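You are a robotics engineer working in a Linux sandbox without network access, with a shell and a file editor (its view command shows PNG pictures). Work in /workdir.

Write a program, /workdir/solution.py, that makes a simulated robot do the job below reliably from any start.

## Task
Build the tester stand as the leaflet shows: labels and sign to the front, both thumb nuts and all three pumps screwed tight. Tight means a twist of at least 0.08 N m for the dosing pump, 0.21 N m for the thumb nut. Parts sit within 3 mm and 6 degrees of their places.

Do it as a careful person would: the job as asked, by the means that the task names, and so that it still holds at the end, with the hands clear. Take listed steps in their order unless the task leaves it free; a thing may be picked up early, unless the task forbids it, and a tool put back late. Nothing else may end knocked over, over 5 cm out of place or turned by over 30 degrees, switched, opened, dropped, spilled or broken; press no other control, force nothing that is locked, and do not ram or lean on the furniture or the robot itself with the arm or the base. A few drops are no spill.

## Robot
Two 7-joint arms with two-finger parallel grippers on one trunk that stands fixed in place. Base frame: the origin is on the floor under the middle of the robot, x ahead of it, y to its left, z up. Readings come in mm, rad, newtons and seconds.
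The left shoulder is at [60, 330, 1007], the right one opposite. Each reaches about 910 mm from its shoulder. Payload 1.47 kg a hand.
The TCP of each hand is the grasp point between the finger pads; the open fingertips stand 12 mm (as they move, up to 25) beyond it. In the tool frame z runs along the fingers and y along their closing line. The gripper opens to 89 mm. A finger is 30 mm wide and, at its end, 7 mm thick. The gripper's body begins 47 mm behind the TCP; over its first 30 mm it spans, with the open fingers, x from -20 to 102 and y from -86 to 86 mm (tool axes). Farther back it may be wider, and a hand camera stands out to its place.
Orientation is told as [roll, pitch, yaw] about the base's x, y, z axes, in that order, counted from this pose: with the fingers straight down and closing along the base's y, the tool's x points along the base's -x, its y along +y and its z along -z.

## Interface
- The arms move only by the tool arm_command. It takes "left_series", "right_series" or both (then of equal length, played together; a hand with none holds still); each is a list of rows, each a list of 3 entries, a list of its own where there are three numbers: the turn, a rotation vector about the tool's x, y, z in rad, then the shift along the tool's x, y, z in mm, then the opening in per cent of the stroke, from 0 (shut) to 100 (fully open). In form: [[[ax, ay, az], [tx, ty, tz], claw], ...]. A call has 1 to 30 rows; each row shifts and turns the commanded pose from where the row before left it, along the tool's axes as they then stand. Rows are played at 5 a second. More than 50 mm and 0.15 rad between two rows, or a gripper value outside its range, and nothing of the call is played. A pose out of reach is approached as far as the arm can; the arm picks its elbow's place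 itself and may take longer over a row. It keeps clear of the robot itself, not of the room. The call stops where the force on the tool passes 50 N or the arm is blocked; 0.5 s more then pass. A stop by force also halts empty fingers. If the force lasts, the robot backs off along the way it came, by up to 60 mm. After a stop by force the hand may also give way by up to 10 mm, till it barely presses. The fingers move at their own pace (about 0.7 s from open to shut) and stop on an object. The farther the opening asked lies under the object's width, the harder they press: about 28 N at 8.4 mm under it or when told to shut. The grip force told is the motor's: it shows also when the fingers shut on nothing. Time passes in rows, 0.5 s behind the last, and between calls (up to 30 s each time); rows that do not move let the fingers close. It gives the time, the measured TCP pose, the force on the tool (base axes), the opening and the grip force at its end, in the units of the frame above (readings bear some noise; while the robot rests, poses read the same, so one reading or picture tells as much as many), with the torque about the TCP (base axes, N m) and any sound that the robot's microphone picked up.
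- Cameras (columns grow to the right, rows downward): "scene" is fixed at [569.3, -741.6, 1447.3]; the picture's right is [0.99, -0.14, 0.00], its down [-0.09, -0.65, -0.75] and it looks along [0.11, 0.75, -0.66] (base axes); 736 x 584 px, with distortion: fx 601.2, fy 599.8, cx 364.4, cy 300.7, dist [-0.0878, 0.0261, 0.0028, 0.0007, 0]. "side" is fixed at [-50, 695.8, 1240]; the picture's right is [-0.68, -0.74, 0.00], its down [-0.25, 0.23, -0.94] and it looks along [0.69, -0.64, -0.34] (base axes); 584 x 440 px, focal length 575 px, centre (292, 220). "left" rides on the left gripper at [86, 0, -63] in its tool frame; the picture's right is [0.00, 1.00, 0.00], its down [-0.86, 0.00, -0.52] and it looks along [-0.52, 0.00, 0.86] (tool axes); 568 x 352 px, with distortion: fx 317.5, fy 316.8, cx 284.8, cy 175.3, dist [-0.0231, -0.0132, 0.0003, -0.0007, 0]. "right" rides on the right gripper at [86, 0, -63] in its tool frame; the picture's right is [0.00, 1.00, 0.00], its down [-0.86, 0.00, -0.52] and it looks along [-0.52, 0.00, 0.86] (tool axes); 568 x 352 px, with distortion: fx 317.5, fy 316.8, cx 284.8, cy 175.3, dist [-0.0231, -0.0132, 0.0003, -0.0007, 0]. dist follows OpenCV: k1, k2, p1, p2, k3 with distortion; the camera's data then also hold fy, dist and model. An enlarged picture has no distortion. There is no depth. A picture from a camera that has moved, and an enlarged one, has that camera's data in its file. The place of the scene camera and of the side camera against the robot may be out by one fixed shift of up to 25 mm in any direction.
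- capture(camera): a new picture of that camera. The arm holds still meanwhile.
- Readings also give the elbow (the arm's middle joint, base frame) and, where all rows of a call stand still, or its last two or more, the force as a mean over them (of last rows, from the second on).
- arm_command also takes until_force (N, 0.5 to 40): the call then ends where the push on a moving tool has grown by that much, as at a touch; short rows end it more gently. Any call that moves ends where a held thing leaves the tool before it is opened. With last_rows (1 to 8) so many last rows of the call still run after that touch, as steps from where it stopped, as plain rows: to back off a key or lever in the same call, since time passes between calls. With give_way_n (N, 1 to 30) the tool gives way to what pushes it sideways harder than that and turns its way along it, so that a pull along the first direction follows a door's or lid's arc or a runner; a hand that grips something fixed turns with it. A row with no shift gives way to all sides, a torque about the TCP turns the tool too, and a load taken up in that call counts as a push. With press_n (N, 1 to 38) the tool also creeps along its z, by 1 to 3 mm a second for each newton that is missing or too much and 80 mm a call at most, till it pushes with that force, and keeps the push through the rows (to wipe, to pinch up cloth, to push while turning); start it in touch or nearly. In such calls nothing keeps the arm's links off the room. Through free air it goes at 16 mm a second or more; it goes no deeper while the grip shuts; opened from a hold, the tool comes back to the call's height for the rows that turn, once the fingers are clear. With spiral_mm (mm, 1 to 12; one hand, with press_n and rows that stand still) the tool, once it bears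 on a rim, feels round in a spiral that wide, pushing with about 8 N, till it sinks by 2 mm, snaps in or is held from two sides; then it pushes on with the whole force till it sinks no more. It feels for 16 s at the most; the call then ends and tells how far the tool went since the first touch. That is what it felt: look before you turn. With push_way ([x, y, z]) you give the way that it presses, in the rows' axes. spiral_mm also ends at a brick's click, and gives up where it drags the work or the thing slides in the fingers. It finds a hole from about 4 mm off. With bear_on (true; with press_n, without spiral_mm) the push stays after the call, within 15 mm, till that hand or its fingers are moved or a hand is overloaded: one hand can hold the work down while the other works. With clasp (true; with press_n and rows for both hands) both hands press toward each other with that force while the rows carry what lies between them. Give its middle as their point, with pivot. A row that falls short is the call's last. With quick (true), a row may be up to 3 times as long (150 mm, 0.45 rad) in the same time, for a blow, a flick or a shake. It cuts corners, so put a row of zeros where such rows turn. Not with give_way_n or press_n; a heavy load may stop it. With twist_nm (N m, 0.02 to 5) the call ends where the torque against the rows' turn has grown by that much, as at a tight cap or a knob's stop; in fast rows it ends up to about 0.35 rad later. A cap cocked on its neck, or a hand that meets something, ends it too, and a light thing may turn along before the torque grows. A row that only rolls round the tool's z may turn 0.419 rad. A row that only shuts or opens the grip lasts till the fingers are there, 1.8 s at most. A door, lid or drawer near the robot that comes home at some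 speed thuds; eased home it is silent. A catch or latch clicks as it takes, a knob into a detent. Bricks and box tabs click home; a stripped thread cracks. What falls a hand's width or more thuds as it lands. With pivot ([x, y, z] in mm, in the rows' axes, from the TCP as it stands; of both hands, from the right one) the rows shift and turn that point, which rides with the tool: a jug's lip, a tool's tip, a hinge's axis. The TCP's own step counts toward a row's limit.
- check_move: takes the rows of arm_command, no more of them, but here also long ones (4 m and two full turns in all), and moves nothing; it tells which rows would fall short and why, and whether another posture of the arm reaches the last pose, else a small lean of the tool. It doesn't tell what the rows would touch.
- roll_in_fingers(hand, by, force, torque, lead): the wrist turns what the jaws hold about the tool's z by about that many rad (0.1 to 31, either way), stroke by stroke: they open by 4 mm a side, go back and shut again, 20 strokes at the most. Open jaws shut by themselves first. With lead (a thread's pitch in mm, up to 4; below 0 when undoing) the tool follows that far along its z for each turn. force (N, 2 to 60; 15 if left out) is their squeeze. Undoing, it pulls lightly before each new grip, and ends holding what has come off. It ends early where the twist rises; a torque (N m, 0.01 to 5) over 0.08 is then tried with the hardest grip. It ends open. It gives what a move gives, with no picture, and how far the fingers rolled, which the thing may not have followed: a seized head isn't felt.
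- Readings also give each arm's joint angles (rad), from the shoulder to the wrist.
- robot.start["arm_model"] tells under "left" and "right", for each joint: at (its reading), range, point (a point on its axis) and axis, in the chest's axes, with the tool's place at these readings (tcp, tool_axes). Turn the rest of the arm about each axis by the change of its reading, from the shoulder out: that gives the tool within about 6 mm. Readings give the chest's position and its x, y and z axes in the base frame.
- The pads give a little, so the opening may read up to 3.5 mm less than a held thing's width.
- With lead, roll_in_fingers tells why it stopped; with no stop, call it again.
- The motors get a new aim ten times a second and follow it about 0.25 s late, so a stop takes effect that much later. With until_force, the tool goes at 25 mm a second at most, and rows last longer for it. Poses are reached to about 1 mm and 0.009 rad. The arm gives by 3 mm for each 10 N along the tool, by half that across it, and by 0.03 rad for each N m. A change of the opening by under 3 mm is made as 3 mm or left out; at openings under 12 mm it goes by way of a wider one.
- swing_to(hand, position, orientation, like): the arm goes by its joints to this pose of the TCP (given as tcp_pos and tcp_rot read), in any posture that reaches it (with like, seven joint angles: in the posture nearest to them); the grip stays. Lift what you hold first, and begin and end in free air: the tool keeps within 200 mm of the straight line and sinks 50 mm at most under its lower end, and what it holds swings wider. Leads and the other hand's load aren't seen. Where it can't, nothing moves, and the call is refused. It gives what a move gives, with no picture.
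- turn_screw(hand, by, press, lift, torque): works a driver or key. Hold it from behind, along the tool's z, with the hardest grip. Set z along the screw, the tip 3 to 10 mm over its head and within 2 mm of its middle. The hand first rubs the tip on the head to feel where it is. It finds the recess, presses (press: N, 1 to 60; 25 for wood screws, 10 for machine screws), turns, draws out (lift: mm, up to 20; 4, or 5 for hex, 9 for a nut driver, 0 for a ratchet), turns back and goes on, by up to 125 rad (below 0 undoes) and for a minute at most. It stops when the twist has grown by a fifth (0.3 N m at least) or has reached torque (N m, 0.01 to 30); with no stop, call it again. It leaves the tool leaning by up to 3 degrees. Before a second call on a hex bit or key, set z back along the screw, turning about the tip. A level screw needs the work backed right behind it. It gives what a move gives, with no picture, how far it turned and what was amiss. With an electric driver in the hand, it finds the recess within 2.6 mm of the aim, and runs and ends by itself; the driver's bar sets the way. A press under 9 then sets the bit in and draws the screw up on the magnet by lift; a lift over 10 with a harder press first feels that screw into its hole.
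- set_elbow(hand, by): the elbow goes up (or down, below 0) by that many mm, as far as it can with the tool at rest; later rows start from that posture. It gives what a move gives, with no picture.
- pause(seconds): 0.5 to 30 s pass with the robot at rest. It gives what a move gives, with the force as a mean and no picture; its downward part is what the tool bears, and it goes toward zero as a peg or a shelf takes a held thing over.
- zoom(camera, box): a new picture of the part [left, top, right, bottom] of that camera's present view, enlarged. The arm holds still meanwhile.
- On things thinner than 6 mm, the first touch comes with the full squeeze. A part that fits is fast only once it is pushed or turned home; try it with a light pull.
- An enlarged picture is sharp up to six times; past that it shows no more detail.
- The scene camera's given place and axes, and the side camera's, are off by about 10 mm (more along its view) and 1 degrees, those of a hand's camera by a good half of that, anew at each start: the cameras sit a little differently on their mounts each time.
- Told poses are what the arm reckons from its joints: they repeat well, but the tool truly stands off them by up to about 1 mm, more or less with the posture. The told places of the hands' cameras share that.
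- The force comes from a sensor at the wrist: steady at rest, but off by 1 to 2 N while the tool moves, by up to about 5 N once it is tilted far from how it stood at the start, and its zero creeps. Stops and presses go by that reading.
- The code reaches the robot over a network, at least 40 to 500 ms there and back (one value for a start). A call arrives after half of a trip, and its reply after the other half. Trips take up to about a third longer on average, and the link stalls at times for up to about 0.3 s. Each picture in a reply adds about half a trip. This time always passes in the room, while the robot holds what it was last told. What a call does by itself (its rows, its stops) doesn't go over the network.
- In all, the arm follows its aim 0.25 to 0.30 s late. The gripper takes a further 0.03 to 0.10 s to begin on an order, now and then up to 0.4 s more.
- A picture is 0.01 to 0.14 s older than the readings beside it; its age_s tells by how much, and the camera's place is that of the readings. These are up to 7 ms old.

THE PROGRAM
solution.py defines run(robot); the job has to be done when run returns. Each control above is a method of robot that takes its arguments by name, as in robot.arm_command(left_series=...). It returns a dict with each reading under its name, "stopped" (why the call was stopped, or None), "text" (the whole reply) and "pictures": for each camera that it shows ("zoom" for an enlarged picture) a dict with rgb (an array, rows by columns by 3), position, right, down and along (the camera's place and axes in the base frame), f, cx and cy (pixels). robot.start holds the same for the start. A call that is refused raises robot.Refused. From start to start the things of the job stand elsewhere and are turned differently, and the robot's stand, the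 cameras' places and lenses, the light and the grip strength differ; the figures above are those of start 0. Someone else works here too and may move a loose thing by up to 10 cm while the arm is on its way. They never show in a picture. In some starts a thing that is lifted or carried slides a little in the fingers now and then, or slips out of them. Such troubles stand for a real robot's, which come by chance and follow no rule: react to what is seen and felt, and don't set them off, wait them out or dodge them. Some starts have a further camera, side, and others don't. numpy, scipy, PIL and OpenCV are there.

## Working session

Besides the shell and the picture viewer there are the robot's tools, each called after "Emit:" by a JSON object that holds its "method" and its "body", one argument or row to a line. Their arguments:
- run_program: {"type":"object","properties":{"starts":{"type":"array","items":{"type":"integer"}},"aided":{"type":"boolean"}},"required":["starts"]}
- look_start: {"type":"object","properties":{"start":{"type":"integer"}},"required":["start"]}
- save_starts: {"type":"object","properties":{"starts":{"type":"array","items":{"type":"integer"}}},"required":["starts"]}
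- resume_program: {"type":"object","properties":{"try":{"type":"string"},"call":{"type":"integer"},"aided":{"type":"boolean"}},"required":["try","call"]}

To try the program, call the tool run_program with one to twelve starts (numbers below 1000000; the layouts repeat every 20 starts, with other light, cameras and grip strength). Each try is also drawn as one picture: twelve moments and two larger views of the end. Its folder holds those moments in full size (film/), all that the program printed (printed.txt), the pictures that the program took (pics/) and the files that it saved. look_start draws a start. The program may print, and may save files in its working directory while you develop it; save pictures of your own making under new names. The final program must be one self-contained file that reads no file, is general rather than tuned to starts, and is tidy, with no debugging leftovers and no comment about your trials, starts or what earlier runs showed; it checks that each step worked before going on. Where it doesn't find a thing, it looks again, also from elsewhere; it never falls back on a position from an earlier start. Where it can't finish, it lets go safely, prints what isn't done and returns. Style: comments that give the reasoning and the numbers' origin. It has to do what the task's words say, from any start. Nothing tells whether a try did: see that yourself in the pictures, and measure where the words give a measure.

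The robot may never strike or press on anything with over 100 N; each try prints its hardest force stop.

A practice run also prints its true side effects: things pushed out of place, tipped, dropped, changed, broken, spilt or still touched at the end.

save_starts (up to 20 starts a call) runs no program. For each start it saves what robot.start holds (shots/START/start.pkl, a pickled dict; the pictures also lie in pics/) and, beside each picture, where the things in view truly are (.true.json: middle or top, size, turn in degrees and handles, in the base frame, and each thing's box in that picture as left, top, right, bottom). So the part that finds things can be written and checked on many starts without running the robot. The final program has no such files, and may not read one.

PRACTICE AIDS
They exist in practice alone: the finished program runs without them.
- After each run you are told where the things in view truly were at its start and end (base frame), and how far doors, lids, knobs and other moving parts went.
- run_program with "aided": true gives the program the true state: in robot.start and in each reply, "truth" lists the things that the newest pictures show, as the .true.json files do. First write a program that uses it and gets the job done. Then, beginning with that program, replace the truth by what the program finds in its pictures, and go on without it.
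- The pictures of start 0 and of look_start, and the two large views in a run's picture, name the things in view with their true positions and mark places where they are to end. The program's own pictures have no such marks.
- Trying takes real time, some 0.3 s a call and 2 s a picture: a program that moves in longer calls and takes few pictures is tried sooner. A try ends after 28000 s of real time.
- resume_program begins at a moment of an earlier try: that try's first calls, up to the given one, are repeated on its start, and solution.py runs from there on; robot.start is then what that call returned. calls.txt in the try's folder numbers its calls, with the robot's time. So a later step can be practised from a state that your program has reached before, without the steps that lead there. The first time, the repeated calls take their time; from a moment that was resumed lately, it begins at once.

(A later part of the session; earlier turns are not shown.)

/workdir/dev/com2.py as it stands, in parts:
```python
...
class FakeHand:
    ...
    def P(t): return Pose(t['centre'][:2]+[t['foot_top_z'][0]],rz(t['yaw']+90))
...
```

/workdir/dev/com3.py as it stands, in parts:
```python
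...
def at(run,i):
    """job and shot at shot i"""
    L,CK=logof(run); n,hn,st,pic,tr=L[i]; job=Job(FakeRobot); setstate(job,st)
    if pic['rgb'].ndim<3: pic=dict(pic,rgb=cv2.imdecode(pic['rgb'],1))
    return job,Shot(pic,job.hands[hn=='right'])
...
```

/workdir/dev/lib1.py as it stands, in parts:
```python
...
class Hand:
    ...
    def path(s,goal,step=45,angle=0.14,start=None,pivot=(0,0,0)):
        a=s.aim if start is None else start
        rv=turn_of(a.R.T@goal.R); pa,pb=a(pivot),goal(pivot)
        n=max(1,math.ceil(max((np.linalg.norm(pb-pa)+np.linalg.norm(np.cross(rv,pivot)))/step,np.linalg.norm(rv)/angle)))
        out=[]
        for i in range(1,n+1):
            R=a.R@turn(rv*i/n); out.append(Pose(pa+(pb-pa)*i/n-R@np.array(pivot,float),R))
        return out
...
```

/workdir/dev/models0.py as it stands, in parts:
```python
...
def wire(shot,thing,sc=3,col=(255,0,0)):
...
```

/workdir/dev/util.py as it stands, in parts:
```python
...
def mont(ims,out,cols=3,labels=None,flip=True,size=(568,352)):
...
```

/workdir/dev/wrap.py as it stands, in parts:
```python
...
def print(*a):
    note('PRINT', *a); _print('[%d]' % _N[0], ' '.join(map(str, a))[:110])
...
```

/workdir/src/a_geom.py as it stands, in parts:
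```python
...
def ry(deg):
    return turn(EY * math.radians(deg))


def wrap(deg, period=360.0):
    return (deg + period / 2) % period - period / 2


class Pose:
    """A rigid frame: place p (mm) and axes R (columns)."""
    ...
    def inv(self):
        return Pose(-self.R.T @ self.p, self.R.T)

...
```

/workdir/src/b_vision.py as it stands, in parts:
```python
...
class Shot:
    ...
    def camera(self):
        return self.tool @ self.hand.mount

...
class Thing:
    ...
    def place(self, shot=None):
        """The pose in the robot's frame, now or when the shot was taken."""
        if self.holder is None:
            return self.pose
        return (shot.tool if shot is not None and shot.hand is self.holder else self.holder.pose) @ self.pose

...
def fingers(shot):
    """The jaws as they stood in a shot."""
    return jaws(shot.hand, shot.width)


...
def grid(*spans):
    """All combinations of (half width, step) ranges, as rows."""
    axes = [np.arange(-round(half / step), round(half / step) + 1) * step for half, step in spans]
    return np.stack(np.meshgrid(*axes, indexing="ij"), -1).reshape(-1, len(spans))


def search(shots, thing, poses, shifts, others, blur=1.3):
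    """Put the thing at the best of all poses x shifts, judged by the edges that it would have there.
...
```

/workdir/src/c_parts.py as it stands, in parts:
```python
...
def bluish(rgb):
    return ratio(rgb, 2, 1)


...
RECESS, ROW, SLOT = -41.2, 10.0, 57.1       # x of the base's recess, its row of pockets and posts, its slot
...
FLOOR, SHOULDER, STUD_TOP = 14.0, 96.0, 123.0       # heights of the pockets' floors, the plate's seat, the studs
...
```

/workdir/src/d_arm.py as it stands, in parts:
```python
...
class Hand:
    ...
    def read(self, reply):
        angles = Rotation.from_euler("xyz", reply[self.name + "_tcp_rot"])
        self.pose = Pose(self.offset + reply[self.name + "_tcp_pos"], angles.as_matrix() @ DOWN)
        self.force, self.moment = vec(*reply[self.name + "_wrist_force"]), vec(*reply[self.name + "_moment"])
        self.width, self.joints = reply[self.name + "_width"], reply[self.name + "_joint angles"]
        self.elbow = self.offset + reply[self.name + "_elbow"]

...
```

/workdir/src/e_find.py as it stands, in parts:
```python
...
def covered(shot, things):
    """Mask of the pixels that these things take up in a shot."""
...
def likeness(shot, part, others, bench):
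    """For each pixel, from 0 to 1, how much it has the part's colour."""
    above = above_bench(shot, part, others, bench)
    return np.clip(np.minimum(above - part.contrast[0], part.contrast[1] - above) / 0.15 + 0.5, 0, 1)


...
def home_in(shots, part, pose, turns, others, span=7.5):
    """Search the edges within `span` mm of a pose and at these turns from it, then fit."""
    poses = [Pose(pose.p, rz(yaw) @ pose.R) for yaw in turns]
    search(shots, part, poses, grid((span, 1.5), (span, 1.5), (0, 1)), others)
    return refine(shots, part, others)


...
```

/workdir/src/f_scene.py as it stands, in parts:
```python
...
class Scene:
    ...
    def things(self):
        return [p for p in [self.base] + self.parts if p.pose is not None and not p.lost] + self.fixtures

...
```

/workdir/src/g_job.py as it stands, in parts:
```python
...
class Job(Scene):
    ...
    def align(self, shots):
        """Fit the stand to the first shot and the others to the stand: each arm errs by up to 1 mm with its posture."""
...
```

View /workdir/pics/m.png

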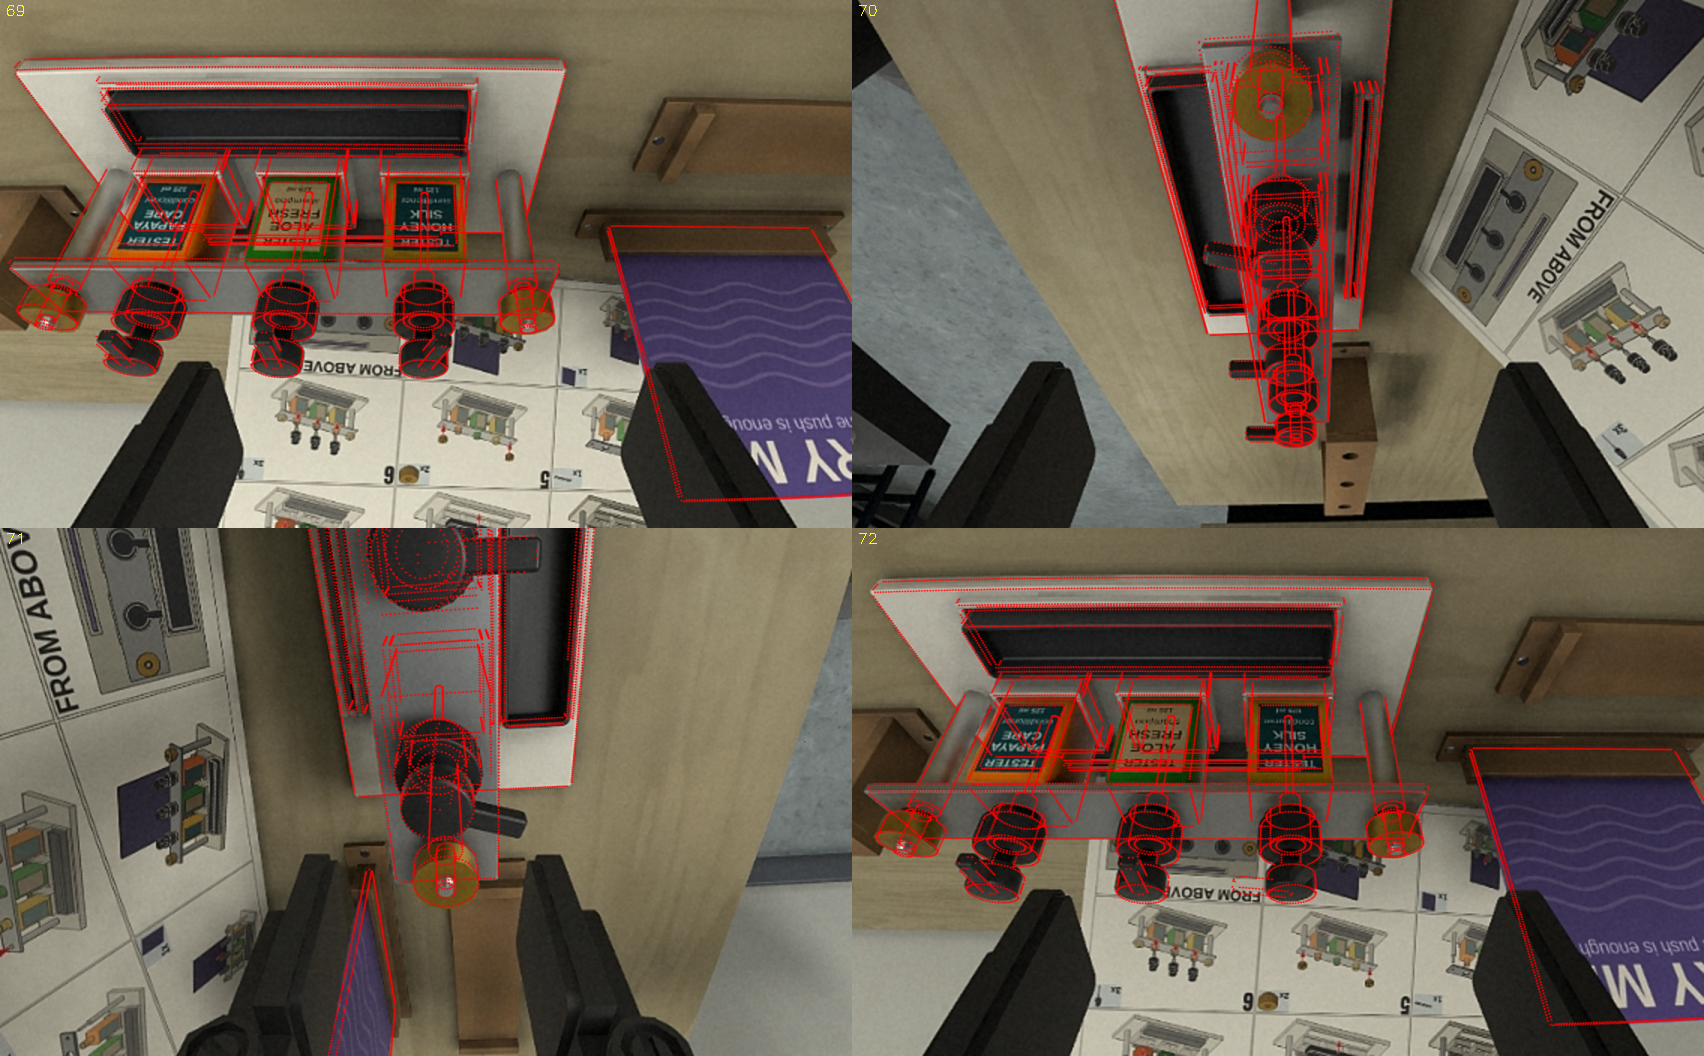

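```bash
cd /workdir; cat dev/com2.py | head -30; sed -n '/^def search/,/^class Free/p' src/b_vision.py | head -60; cat > /tmp/n.py <<'E'
exec(open('/workdir/dev/com3.py').read())
import re,sys
from multiprocessing import Pool
def one(a):
    run,i,said=a
    j,s=at(run,i)
    pumps=[p for p in j.pumps if p.holder is j.base]
    p=min(pumps,key=lambda p:np.linalg.norm(s.camera.inv(p.place()((0,0,34)))[:2]))
    j.align([s]); put=p.pose; out=[]
    for t in (np.arange(-180,180,4),np.arange(-40,41,4)):
        sh=home_in([s],p,put,t,j.things(),span=1.5); out+= [p.pose.yaw,sh]; p.pose=put
    return run,i,put.yaw,out,j.hands[0].pose.yaw
L=[]
for d in sorted(glob.glob('/workdir/runs/063_*')):
    run=d.split('/')[-1]; last=None
    for l in open(d+'/trace.txt'):
        m=re.search(r'shot (\d+)$',l)
        if m and 'capt' in l: last=int(m.group(1))
        if '# nozzle' in l: L.append((run,last,l.split()[2]))
with Pool(8) as P:
    for run,i,y,o,_ in P.map(one,L):
        if abs(wrap(o[0]-o[2]))>1 or o[3]<0.8 or abs(wrap(y-o[2]))>12: print(run,i,'believed %.0f'%y,'global %.1f %.2f local %.1f %.2f'%tuple(o))
print(len(L))
E
nproc; python3 /tmp/n.py
```

```text
import sys,json,glob,time,pickle
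exec(open('/workdir/dev/util.py').read())
for _f in sorted(glob.glob('/workdir/src/*.py')): exec(compile(open(_f).read(),_f,'exec'))
class FakeHand:
    def __init__(s,name):
        s.name=name; s.width=88.8; s.side=1 if name=='left' else -1
        a=math.radians(31.144)
        s.told_mount=Pose([86.2,0,-62.4],np.array([[0,1,0],[-math.cos(a),0,-math.sin(a)],[-math.sin(a),0,math.cos(a)]]).T); s.mount=s.told_mount; s.pose=Pose()
def mstr(H): return '%s %s'%(H.mount.p-H.told_mount.p,np.degrees(turn_of(H.mount.R@H.told_mount.R.T)))
def loadlog(f):
    H={n:FakeHand(n) for n in ('left','right')}; out=[]
    for tag,n,p,R,w,c in pickle.load(open(f,'rb')):
        H[n].width=w; H[n].pose=Pose(p,R); s=Shot(c,H[n]); s.tag=tag; s.pic=c; out.append(s)
    return H,out
def truth(k):
    th={}
    for f in glob.glob(f'/workdir/shots/{k%20}/pics/*.true.json'):
        for t in json.load(open(f))['things']: th[(t['name'],tuple(t['centre']))]=t
    T=[t for k,t in sorted(th.items())]; out=[]
    bs=sorted([t for t in T if 'bottle' in t['name']],key=lambda t:t['centre'][1])
    def P(t): return Pose(t['centre'][:2]+[t['foot_top_z'][0]],rz(t['yaw']+90))
    for t,(c,f) in zip(bs,(('orange',orange),('yellow',yellow),('green',green))):
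        o=Bottle(c,f); o.pose=P(t); out.append(o)
    for t in T:
        n=t['name'].split()[-1]
        o={'plate':Plate,'tray':Tray,'sign':Sign,'nut':lambda:Nut('nut'),'pump':lambda:Pump('pump')}.get(n,lambda:None)()
        if o: o.pose=P(t).shifted([7,0,78] if n=='pump' else [0,0,0]); out.append(o)
    b=Base(); b.pose=Pose([700,0,740])
    return [b]+out
def draw(shot,outs,sc=2,tol=1.3,im=None):
def search(shots, thing, poses, shifts, others, blur=1.3):
    """Put the thing at the best of all poses x shifts, judged by the edges that it would have there.

    The pictures are blurred by about half a step of the shifts, so that no edge falls between two.
    """
    best, best_pose = -1.0, poses[0]
    slopes = {}
    for shot in shots:
        smooth = cv2.GaussianBlur(shot.rgb, (0, 0), blur)
        layers = np.dstack([smooth, thing.shade(smooth)]).astype(np.float32) * blur
        slopes[shot] = np.gradient(layers, axis=1), np.gradient(layers, axis=0)
    for pose in poses:
        thing.pose, total, count = pose, np.zeros(len(shifts)), 10
        for o in outlines_of([(s, thing) for s in shots], others, creases=False):
            pick = slice(None, None, len(o.points) // 150 + 1)
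            place, normal = thing.place(o.shot), o.normal[pick]
            uv = o.shot.project(place(o.points[pick]) + (shifts @ (place.R @ pose.R.T).T)[:, None])
            slope = sum(sample(slopes[o.shot][k], uv) * normal[:, k, None] for k in (0, 1))
            strength = np.minimum(np.linalg.norm(slope[..., :3], axis=-1) / 16, 1) * (slope[..., 3] < 0)
            total, count = total + (strength * o.shot.within(uv)).sum(1), count + len(normal)
        if total.max() / count > best:
            best, best_pose = total.max() / count, pose.shifted(shifts[total.argmax()])
    thing.pose = best_pose
    return best


def agreement(outlines):
    """The share of the expected edge points that were found where the model has them, to 1.3 px or 0.5 mm."""
    good = [(o.weight > 0) & (np.abs(o.misfit()) < np.maximum(1.3, 0.5 * o.scale)) for o in outlines]
    return float(np.concatenate(good).mean()) if sum(map(len, good)) >= 15 else 0.0
2
063_start133 70 believed -19 global 78.1 0.89 local -21.3 0.93
063_start133 73 believed 78 global -13.9 0.98 local 33.7 0.95
063_start133 75 believed 2 global -8.3 0.76 local -8.3 0.76
063_start133 77 believed 1 global 1.2 0.78 local 1.2 0.78
063_start133 80 believed -23 global 89.8 0.97 local -11.4 0.92
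063_start133 83 believed 90 global -17.9 1.00 local 49.4 0.79
063_start133 85 believed 1 global -4.6 0.74 local -4.6 0.74
063_start133 87 believed 1 global 1.1 0.76 local 1.1 0.76
063_start133 90 believed -24 global 90.8 0.97 local -16.2 0.95
063_start133 93 believed 91 global -18.0 1.00 local 54.3 0.74
063_start133 95 believed 1 global -4.9 0.71 local -4.9 0.71
063_start135 52 believed 40 global -89.8 0.77 local 31.8 0.90
063_start135 55 believed -90 global 40.5 1.00 local -44.8 0.88
70
```

```bash
cd /workdir; grep -n "# lean\|# check sign\|trouble: the sign" runs/063_start133/trace.txt | cut -c1-130 | head -14; for s in 132 134 138; do echo $s; grep "# lean\|# check sign" runs/063_start$s/trace.txt | cut -c1-130| head -8; done; grep -h "# check sign" runs/05[2-9]*/trace.txt runs/04*/trace.txt 2>/dev/null | awk '{print $5}' | sort -n | uniq -c | tr '\n' ' '
```

```text
1255:   # lean -5.4 0.58
1260:   # lean 4.6 0.8
1265:   # lean -5.4 0.59
1270:   # lean 4.6 0.79
1275:   # lean -5.4 0.59
1280:   # lean 2.1 0.81
1285:   # lean -5.4 0.57
1290:   # lean 4.6 0.79
1295:   # lean -2.5 0.76
1300:   # lean 4.6 0.79
1305:   # lean 1.2 0.49
1311:   # check sign False 3.3 -0.4 (-0.3, -0.2, -0.6; yaw -0.2, tilt 1.8)
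1317:   # check sign False 3.4 0.6 (-0.0, 0.7, 0.2; yaw 0.1, tilt 2.1)
1323:   # check sign False 3.6 0.3 (0.0, 0.2, -0.0; yaw 0.2, tilt 2.2)
132
   # lean -5.4 0.63
   # lean 4.6 0.78
   # lean -5.4 0.64
   # lean 4.6 0.79
   # lean 4.6 0.77
   # lean 4.6 0.75
   # lean -5.4 0.65
   # lean -0.4 0.76
134
   # lean -5.4 0.58
   # lean 0.0 0.84
   # check sign False 0.8 -0.5 (0.3, -0.4, -0.5; yaw 0.2, tilt 0.3)
138
   # lean -0.8 0.46
   # check sign False 4.8 4.1 (-0.7, -0.6, 4.0; yaw 1.3, tilt 2.4)
   # check sign False 5.1 4.7 (0.0, -0.5, 4.2; yaw -0.1, tilt 3.1)
   # check sign False 4.7 0.5 (0.9, -0.0, 0.3; yaw 0.2, tilt 3.4)
   # lean -4.6 0.62
   # lean 3.3 0.77
   # lean 2.9 0.8
   # lean -3.7 0.74
      1 0.1       1 0.2       1 0.3       2 0.4       5 0.5       3 0.6       4 0.7       3 0.8       1 1.0       1 2.0       1 2.2       1 2.3       2 2.5       1 2.8       1 3.5       1 5.0       1 5.2       1 6.2 
```

```bash
cd /workdir; grep "# lean\|# check sign\|trouble: the sign" runs/063_start133/trace.txt | cut -c1-100 | sed -n '15,30p'; echo; grep "# lean\|# check sign" runs/063_start138/trace.txt | cut -c1-100 | tail -8;  grep "# lean\|# check sign" runs/063_start132/trace.txt | cut -c1-100 | tail -3; for s in 133 138; do grep -B1 "# lean" runs/063_start$s/trace.txt | grep -o "shot [0-9]*" | tr '\n' ' '; echo; done; ls runs/063_start133 | head -20
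```

```text
   # PRINT trouble: the sign is not in its seat
   # lean 1.7 0.48
   # check sign False 3.3 -0.4 (-0.3, -0.2, -0.6; yaw -0.1, tilt 1.8)
   # check sign False 3.6 0.1 (-0.4, -0.1, -0.0; yaw -0.1, tilt 1.9)
   # check sign False 3.5 0.3 (0.3, 0.2, 0.1; yaw 0.1, tilt 2.3)
   # PRINT trouble: the sign is not in its seat
   # lean 1.7 0.52
   # check sign False 3.3 -0.3 (-0.3, -0.3, -0.5; yaw 0.0, tilt 1.8)
   # check sign False 3.5 0.2 (-0.1, 0.2, 0.1; yaw -0.0, tilt 2.0)
   # check sign False 3.5 0.3 (0.2, 0.1, 0.1; yaw 0.1, tilt 2.3)
   # PRINT trouble: the sign is not in its seat
   # lean 1.2 0.51
   # check sign False 3.6 0.0 (-0.3, 0.8, -0.1; yaw -2.0, tilt 1.9)
   # check sign False 3.6 0.3 (-0.2, 0.3, 0.0; yaw -0.1, tilt 2.0)
   # check sign False 3.6 0.4 (0.2, 0.0, 0.2; yaw 0.1, tilt 2.3)
   # PRINT trouble: the sign is not in its seat

   # lean 2.9 0.8
   # lean -3.7 0.74
   # lean 5.4 0.73
   # lean -4.6 0.54
   # lean -4.6 0.73
   # lean -4.6 0.75
   # lean 0.4 0.8
   # check sign False 0.8 -0.4 (0.3, -0.2, -0.6; yaw 0.0, tilt 0.3)
   # lean -5.4 0.65
   # lean -0.4 0.76
   # check sign False 0.6 -0.3 (0.2, -0.1, -0.4; yaw -0.1, tilt 0.2)
shot 109 shot 110 shot 111 shot 112 shot 113 shot 114 shot 115 shot 116 shot 117 shot 118 shot 119 shot 123 shot 127 shot 131 shot 135 shot 139 shot 143 shot 147 shot 151 shot 152 shot 153 shot 154 
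shot 69 shot 73 shot 74 shot 75 shot 76 shot 77 shot 78 shot 79 shot 80 shot 81 
calls.txt
film
film.png
loc.pkl
log.pkl
log00.pkl
log01.pkl
log02.pkl
log03.pkl
pics
printed.txt
solution.py
trace.txt
```

```bash
cd /workdir; cat > /tmp/v.py <<'E'
exec(open('/workdir/dev/com3.py').read())
ims=[]
for run,i in (('063_start133',123),('063_start138',69),('063_start133',114),('063_start138',81)):
    j,s=at(run,i); sign=j.sign; seat=Pose((SLOT,0,FLOOR)); sign.holder=j.base; sign.pose=seat
    leans = [seat @ Pose(R=ry(lean)) for lean in np.linspace(-3.5, 3.5, 29)]
    sc=[search([s], sign, [l], grid((0, 1), (1.5, 1.5), (1.5, 1.5)), j.things()) for l in leans]
    print(run,i,' '.join('%d'%(100*x) for x in sc))
    search([s], sign, leans, grid((0, 1), (1.5, 1.5), (1.5, 1.5)), j.things())
    print(sign.pose(sign.middle)[0]-SLOT, 'cam in base', j.base.pose.inv(s.camera.p))
    ims.append(wire(s,[sign],sc=2))
mont(ims,'pics/m.png',cols=2,labels=list('abcd'),flip=False,size=(852,528))
E
python3 /tmp/v.py
```

```text
063_start133 123 26 28 32 37 40 32 39 6 3 0 0 6 7 3 15 12 7 25 47 9 8 5 4 4 2 10 4 6 5
1.6579786115419353 cam in base [ 58.89  50.9  303.46]
063_start138 69 10 20 19 11 2 0 0 4 4 9 6 16 45 14 10 4 4 2 3 7 5 6 4 2 4 5 5 4 5
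-0.8290208723455237 cam in base [ 52.33  53.97 295.5 ]
063_start133 114 6 6 6 3 9 4 23 20 19 14 8 5 4 4 14 16 24 3 39 80 69 19 4 2 8 8 4 11 10
2.072414078283309 cam in base [ 58.22  51.23 302.8 ]
063_start138 81 6 5 0 28 12 22 7 5 3 19 6 15 33 9 74 79 52 11 1 5 3 8 14 12 11 12 18 20 22
0.4145143820509247 cam in base [ 52.57  53.63 295.58]
```

View /workdir/pics/m.png

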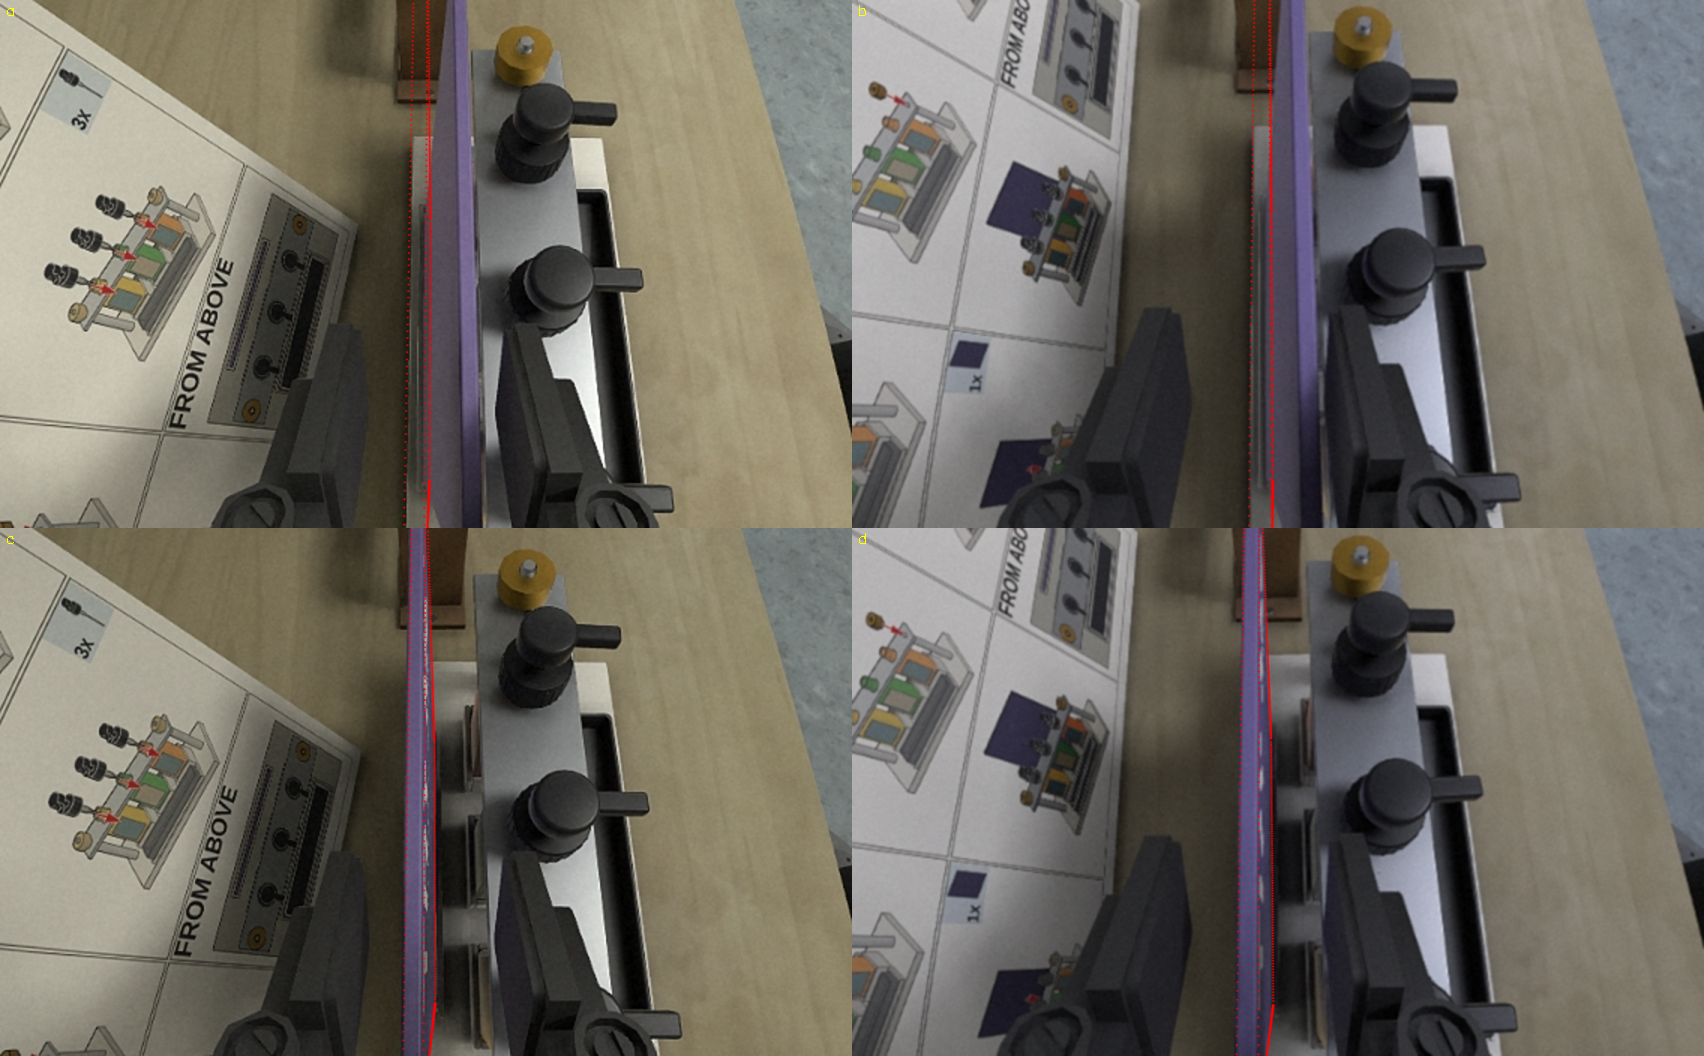

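```bash
cd /workdir; cat > /tmp/l.py <<'E'
exec(open('/workdir/dev/com3.py').read())
import re,sys
from multiprocessing import Pool
def one(a):
    run,i,said,share=a
    try: j,s=at(run,i)
    except Exception as e: return run,i,said,share,None
    sign=j.sign; seat=Pose((SLOT,0,FLOOR)); sign.holder=j.base; sign.pose=seat
    like=(likeness(s,sign,j.things(),j.bench)*2-1)*~covered(s,[fingers(s)])
    L=np.linspace(-4,4,33); sc=[]
    for lean in L:
        sign.pose=seat@Pose(R=ry(lean)); m=covered(s,[sign]); sc.append(like[m].sum())
    k=np.argmax(sc); sign.pose=seat@Pose(R=ry(L[k])); m=covered(s,[sign])&(like!=0)
    return run,i,said,share,(sign.pose(sign.middle)[0]-SLOT, like[m].mean())
L=[]
for d in sorted(glob.glob('/workdir/runs/063_*')+glob.glob('/workdir/runs/062_*')):
    run=d.split('/')[-1]; last=None
    if not os.path.exists(d+'/trace.txt'): continue
    for l in open(d+'/trace.txt'):
        m=re.search(r'shot (\d+)$',l)
        if m and 'capt' in l: last=int(m.group(1))
        if '# lean' in l: L.append((run,last,float(l.split()[2]),float(l.split()[3])))
with Pool(2) as P:
    R=P.map(one,L)
for run in sorted({r[0] for r in R}):
    print(run,' | '.join('%.1f(%.1f) %.1f(%.1f)'%(r[2],r[3],*r[4]) for r in R if r[0]==run and r[4])[:900])
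E
sed -i '1a import os' /tmp/l.py; python3 /tmp/l.py
```

```text
063_start132 -5.4(0.6) -0.4(-1.0) | 4.6(0.8) 3.7(-0.1) | -5.4(0.6) 1.2(-1.0) | 4.6(0.8) 3.7(-0.1) | 4.6(0.8) 3.7(-0.1) | 4.6(0.8) 3.7(-0.1) | -5.4(0.7) 1.2(-1.0) | -0.4(0.8) -0.4(-0.3)
063_start133 -5.4(0.6) 1.2(-1.0) | 4.6(0.8) 3.7(-0.2) | -5.4(0.6) 0.8(-1.0) | 4.6(0.8) 3.7(-0.2) | -5.4(0.6) 0.4(-1.0) | 2.1(0.8) 1.2(-0.3) | -5.4(0.6) 0.0(-1.0) | 4.6(0.8) 3.7(-0.1) | -2.5(0.8) -1.7(-0.6) | 4.6(0.8) 3.7(-0.2) | 1.2(0.5) 0.4(-1.0) | 1.7(0.5) 0.8(-1.0) | 1.7(0.5) 1.2(-1.0) | 1.2(0.5) -0.4(-1.0) | 1.7(0.6) 0.4(-1.0) | 1.7(0.5) 1.7(-1.0) | 1.7(0.4) 0.4(-1.0) | 1.2(0.5) 0.0(-1.0) | -3.3(0.7) 1.7(-1.0) | 5.0(0.8) 3.7(-0.2) | -5.0(0.6) 0.4(-1.0) | 1.7(0.8) 0.8(-0.4)
063_start134 -5.4(0.6) 0.8(-1.0) | 0.0(0.8) 0.4(-0.4)
063_start138 -0.8(0.5) -0.8(-1.0) | -4.6(0.6) -1.2(-1.0) | 3.3(0.8) 2.5(-0.3) | 2.9(0.8) 1.7(-0.4) | -3.7(0.7) -2.9(-0.6) | 5.4(0.7) 4.1(-0.1) | -4.6(0.5) -3.7(-0.7) | -4.6(0.7) -3.3(-0.7) | -4.6(0.8) -0.8(-1.0) | 0.4(0.8) -0.4(-0.4)
```

```bash
cd /workdir; python3 - <<'E'
s=open('/tmp/l.py').read()
a=s.index("    like=("); b=s.index("L=[]\nfor")
s=s[:a]+'''    tone=bluish(s.rgb); free=~covered(s,[fingers(s)])
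    L=np.linspace(-4,4,33); sc=[]
    for lean in L:
        sign.pose=seat@Pose(R=ry(lean)); m=covered(s,[sign]); core=cv2.erode(m.astype(np.uint8),np.ones((5,5)))>0
        ring=(cv2.dilate(m.astype(np.uint8),np.ones((9,9)))>0)&~m
        sc.append(tone[core&free].mean()-tone[ring&free].mean())
    k=np.argmax(sc); sign.pose=seat@Pose(R=ry(L[k]))
    return run,i,said,share,(sign.pose(sign.middle)[0]-SLOT, sc[k])
'''+s[b:]
s=s.replace("'%.1f(%.1f) %.1f(%.1f)'","'%.1f(%.1f) %.1f(%.2f)'")
open('/tmp/l.py','w').write(s)
E
python3 /tmp/l.py; ls runs/062_start0; grep -c "lean" runs/06[0-2]*/trace.txt | tr '\n' ' '
```

```text
063_start132 -5.4(0.6) -5.4(0.29) | 4.6(0.8) 4.6(0.45) | -5.4(0.6) -5.4(0.29) | 4.6(0.8) 4.6(0.45) | 4.6(0.8) 4.6(0.45) | 4.6(0.8) 4.6(0.45) | -5.4(0.7) -5.4(0.29) | -0.4(0.8) -0.4(0.41)
063_start133 -5.4(0.6) -5.4(0.28) | 4.6(0.8) 4.1(0.46) | -5.4(0.6) -5.4(0.28) | 4.6(0.8) 4.6(0.45) | -5.4(0.6) -5.4(0.28) | 2.1(0.8) 2.1(0.45) | -5.4(0.6) -5.4(0.28) | 4.6(0.8) 4.6(0.46) | -2.5(0.8) -2.5(0.33) | 4.6(0.8) 4.6(0.45) | 1.2(0.5) -3.7(0.26) | 1.7(0.5) -3.7(0.25) | 1.7(0.5) -4.1(0.26) | 1.2(0.5) -3.3(0.26) | 1.7(0.6) -4.1(0.26) | 1.7(0.5) -4.1(0.26) | 1.7(0.4) -3.3(0.26) | 1.2(0.5) -3.7(0.26) | -3.3(0.7) -3.3(0.26) | 5.0(0.8) 4.6(0.45) | -5.0(0.6) -5.0(0.28) | 1.7(0.8) 1.2(0.48)
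063_start134 -5.4(0.6) -5.4(0.28) | 0.0(0.8) 0.0(0.38)
063_start138 -0.8(0.5) -5.0(0.28) | -4.6(0.6) -4.6(0.28) | 3.3(0.8) 3.3(0.44) | 2.9(0.8) 2.5(0.43) | -3.7(0.7) -3.7(0.34) | 5.4(0.7) 5.0(0.45) | -4.6(0.5) -4.6(0.29) | -4.6(0.7) -4.6(0.30) | -4.6(0.8) -4.6(0.27) | 0.4(0.8) 0.0(0.45)
calls.txt
film
film.png
loc.pkl
log.pkl
log00.pkl
pics
printed.txt
solution.py
trace.txt
runs/060_start0/trace.txt:0 runs/060_start1/trace.txt:0 runs/060_start2/trace.txt:0 runs/060_start25/trace.txt:0 runs/060_start26/trace.txt:0 runs/060_start27/trace.txt:0 runs/060_start28/trace.txt:0 runs/060_start29/trace.txt:0 runs/060_start3/trace.txt:0 runs/060_start4/trace.txt:0 runs/061_start0/trace.txt:0 runs/061_start1/trace.txt:0 runs/061_start2/trace.txt:0 runs/061_start3/trace.txt:0 runs/062_start0/trace.txt:0 runs/062_start1/trace.txt:0 runs/062_start2/trace.txt:0 runs/062_start3/trace.txt:0 
```

```bash
cd /workdir; grep "trouble\|HARNESS dos" runs/063_start137/printed.txt | cut -c1-100 | tail -14; n=$(grep "has slid" runs/063_start137/printed.txt | tail -1| grep -o '^\[[0-9]*' | tr -d '['); dev/T 063_start137 $((n-8)) $((n+24))
```

```text
[110] trouble: the left hand stopped: stopped in row 7 (left hand): the held thing left the tool; th
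[317] HARNESS dosing pump slide 4 turn 0
[381] HARNESS dosing pump slide 8 turn -1
[445] HARNESS dosing pump slide 4 turn -5
[450] trouble: the dosing pump has slid in the fingers
[451] trouble: the dosing pump can't be put down as it is held
[460] trouble: no hand can bring the dosing pump from where it is to its place
[469] trouble: no hand can bring the dosing pump from where it is to its place
[478] trouble: no hand can bring the dosing pump from where it is to its place
[483] trouble: no hand can bring the dosing pump from where it is to its place
[491] trouble: no hand can bring the dosing pump from where it is to its place
[502] trouble: no hand can bring the dosing pump from where it is to its place
[514] trouble: no hand can bring the dosing pump from where it is to its place
[520] trouble: no hand can bring the dosing pump from where it is to its place
442 r n=2  (749.3, -230.7, 920.3; yaw -171.8, tilt 7.5) F[-0.3  1.   0.3] w=42.9
443 r n=15 {'until_force': 4.0} (749.9, -230.6, 865.3; yaw -171.2, tilt 7.2) F[0.1 1.3 1.2] w=42.9
444 r n=1  (750.0, -230.6, 865.5; yaw -171.2, tilt 7.2) F[0.1 1.2 1.2] w=30.3
445 r n=24 {'until_force': 12.0} (749.9, -230.6, 955.7; yaw -171.3, tilt 7.5) F[0.1 1.5 0.6] w=30.3
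   # PRINT HARNESS dosing pump slide 4 turn -5
446 r n=23  (697.6, 67.1, 995.4; yaw -172.5, tilt 16.1) F[0.  1.2 0.4] w=30.3
447 capt r shot 65
448 l n=21  (581.9, 152.6, 1043.0; yaw -35.0, tilt 28.8) F[-0.9  1.   0.6] w=88.8
449 capt l shot 66
450 l n=21  (479.2, 400.6, 1021.5; yaw 179.9, tilt 0.3) F[ 0.1  0.3 -0.2] w=88.8
   # SIGHT error dosing pump (1.6, 0.2, -3.9; yaw 0.0, tilt 3.3)
   # PRINT trouble: the dosing pump has slid in the fingers
451 r n=8  (688.3, 61.2, 1085.7; yaw -172.1, tilt 21.5) F[-0.2  1.3  0.6] w=23.7
   # PRINT trouble: the dosing pump can't be put down as it is held
452 r n=1  (688.4, 61.2, 1085.2; yaw -172.2, tilt 21.5) F[-0.1  1.2  0.4] w=43.2 | heard: thud
   # ==== LOCATE 1 dosing pump call 452 shot 67
453 r n=25  (578.2, 67.8, 988.8; yaw 0.0, tilt 4.0) F[-0.1  0.8  0.5] w=88.8 | heard: thud, thud
454 capt r shot 67
455 r n=30  (689.3, -167.3, 916.6; yaw 140.5, tilt 4.2) F[0.2 1.1 0.6] w=88.8
456 r n=12  (730.2, -253.2, 889.9; yaw 60.0, tilt 3.8) F[0.2 1.  0.6] w=88.8
457 capt r shot 68
458 r n=30  (732.4, -198.8, 890.0; yaw -75.1, tilt 4.0) F[0.2 0.8 1. ] w=88.8
459 r n=3  (733.0, -195.4, 890.2; yaw -60.2, tilt 4.0) F[0.3 1.3 0.4] w=88.8
460 capt r shot 69
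   # found dosing pump (749.9, -187.5, 763.7; yaw -70.1, tilt 79.1) [ 0.7 -0.7 -0.2]
   # PRINT trouble: no hand can bring the dosing pump from where it is to its place
461 r n=6  (732.6, -195.3, 960.3; yaw -60.3, tilt 4.0) F[0.2 1.1 0.3] w=88.8
   # ==== LOCATE 2 dosing pump call 461 shot 70
462 r n=10  (607.3, -178.1, 987.9; yaw 0.1, tilt 4.2) F[0.5 1.  0.6] w=88.8
463 capt r shot 70
464 r n=30  (711.1, -365.1, 919.5; yaw 140.2, tilt 4.2) F[ 0.4  1.2 -0.1] w=88.8
465 r n=12  (749.1, -432.8, 894.1; yaw 59.9, tilt 3.9) F[ 0.   0.9 -0.1] w=88.8
466 capt r shot 71
467 r n=30  (750.7, -379.2, 894.3; yaw -81.5, tilt 4.1) F[0.3 1.1 0.5] w=88.8
468 r n=4  (750.7, -373.6, 893.9; yaw -59.7, tilt 4.0) F[0.2 1.3 0.3] w=88.8
469 capt r shot 72
   # found dosing pump (771.5, -411.1, 763.4; yaw 141.9, tilt 80.2) [-0.8  0.5 -0.2]
   # PRINT trouble: no hand can bring the dosing pump from where it is to its place
470 r n=6  (751.2, -373.6, 964.7; yaw -59.8, tilt 4.1) F[0.1 0.7 0.4] w=88.8
   # ==== LOCATE 3 dosing pump call 470 shot 73
471 r n=30  (687.1, -432.4, 983.3; yaw 80.8, tilt 4.1) F[0.3 0.7 0.7] w=88.8
472 r n=10  (668.2, -449.5, 988.0; yaw 15.3, tilt 4.2) F[-0.3  0.7  0.3] w=88.8
473 capt r shot 73
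474 r n=9  (746.1, -240.3, 857.0; yaw 74.7, tilt 4.0) F[0.3 1.  0.1] w=88.8
```

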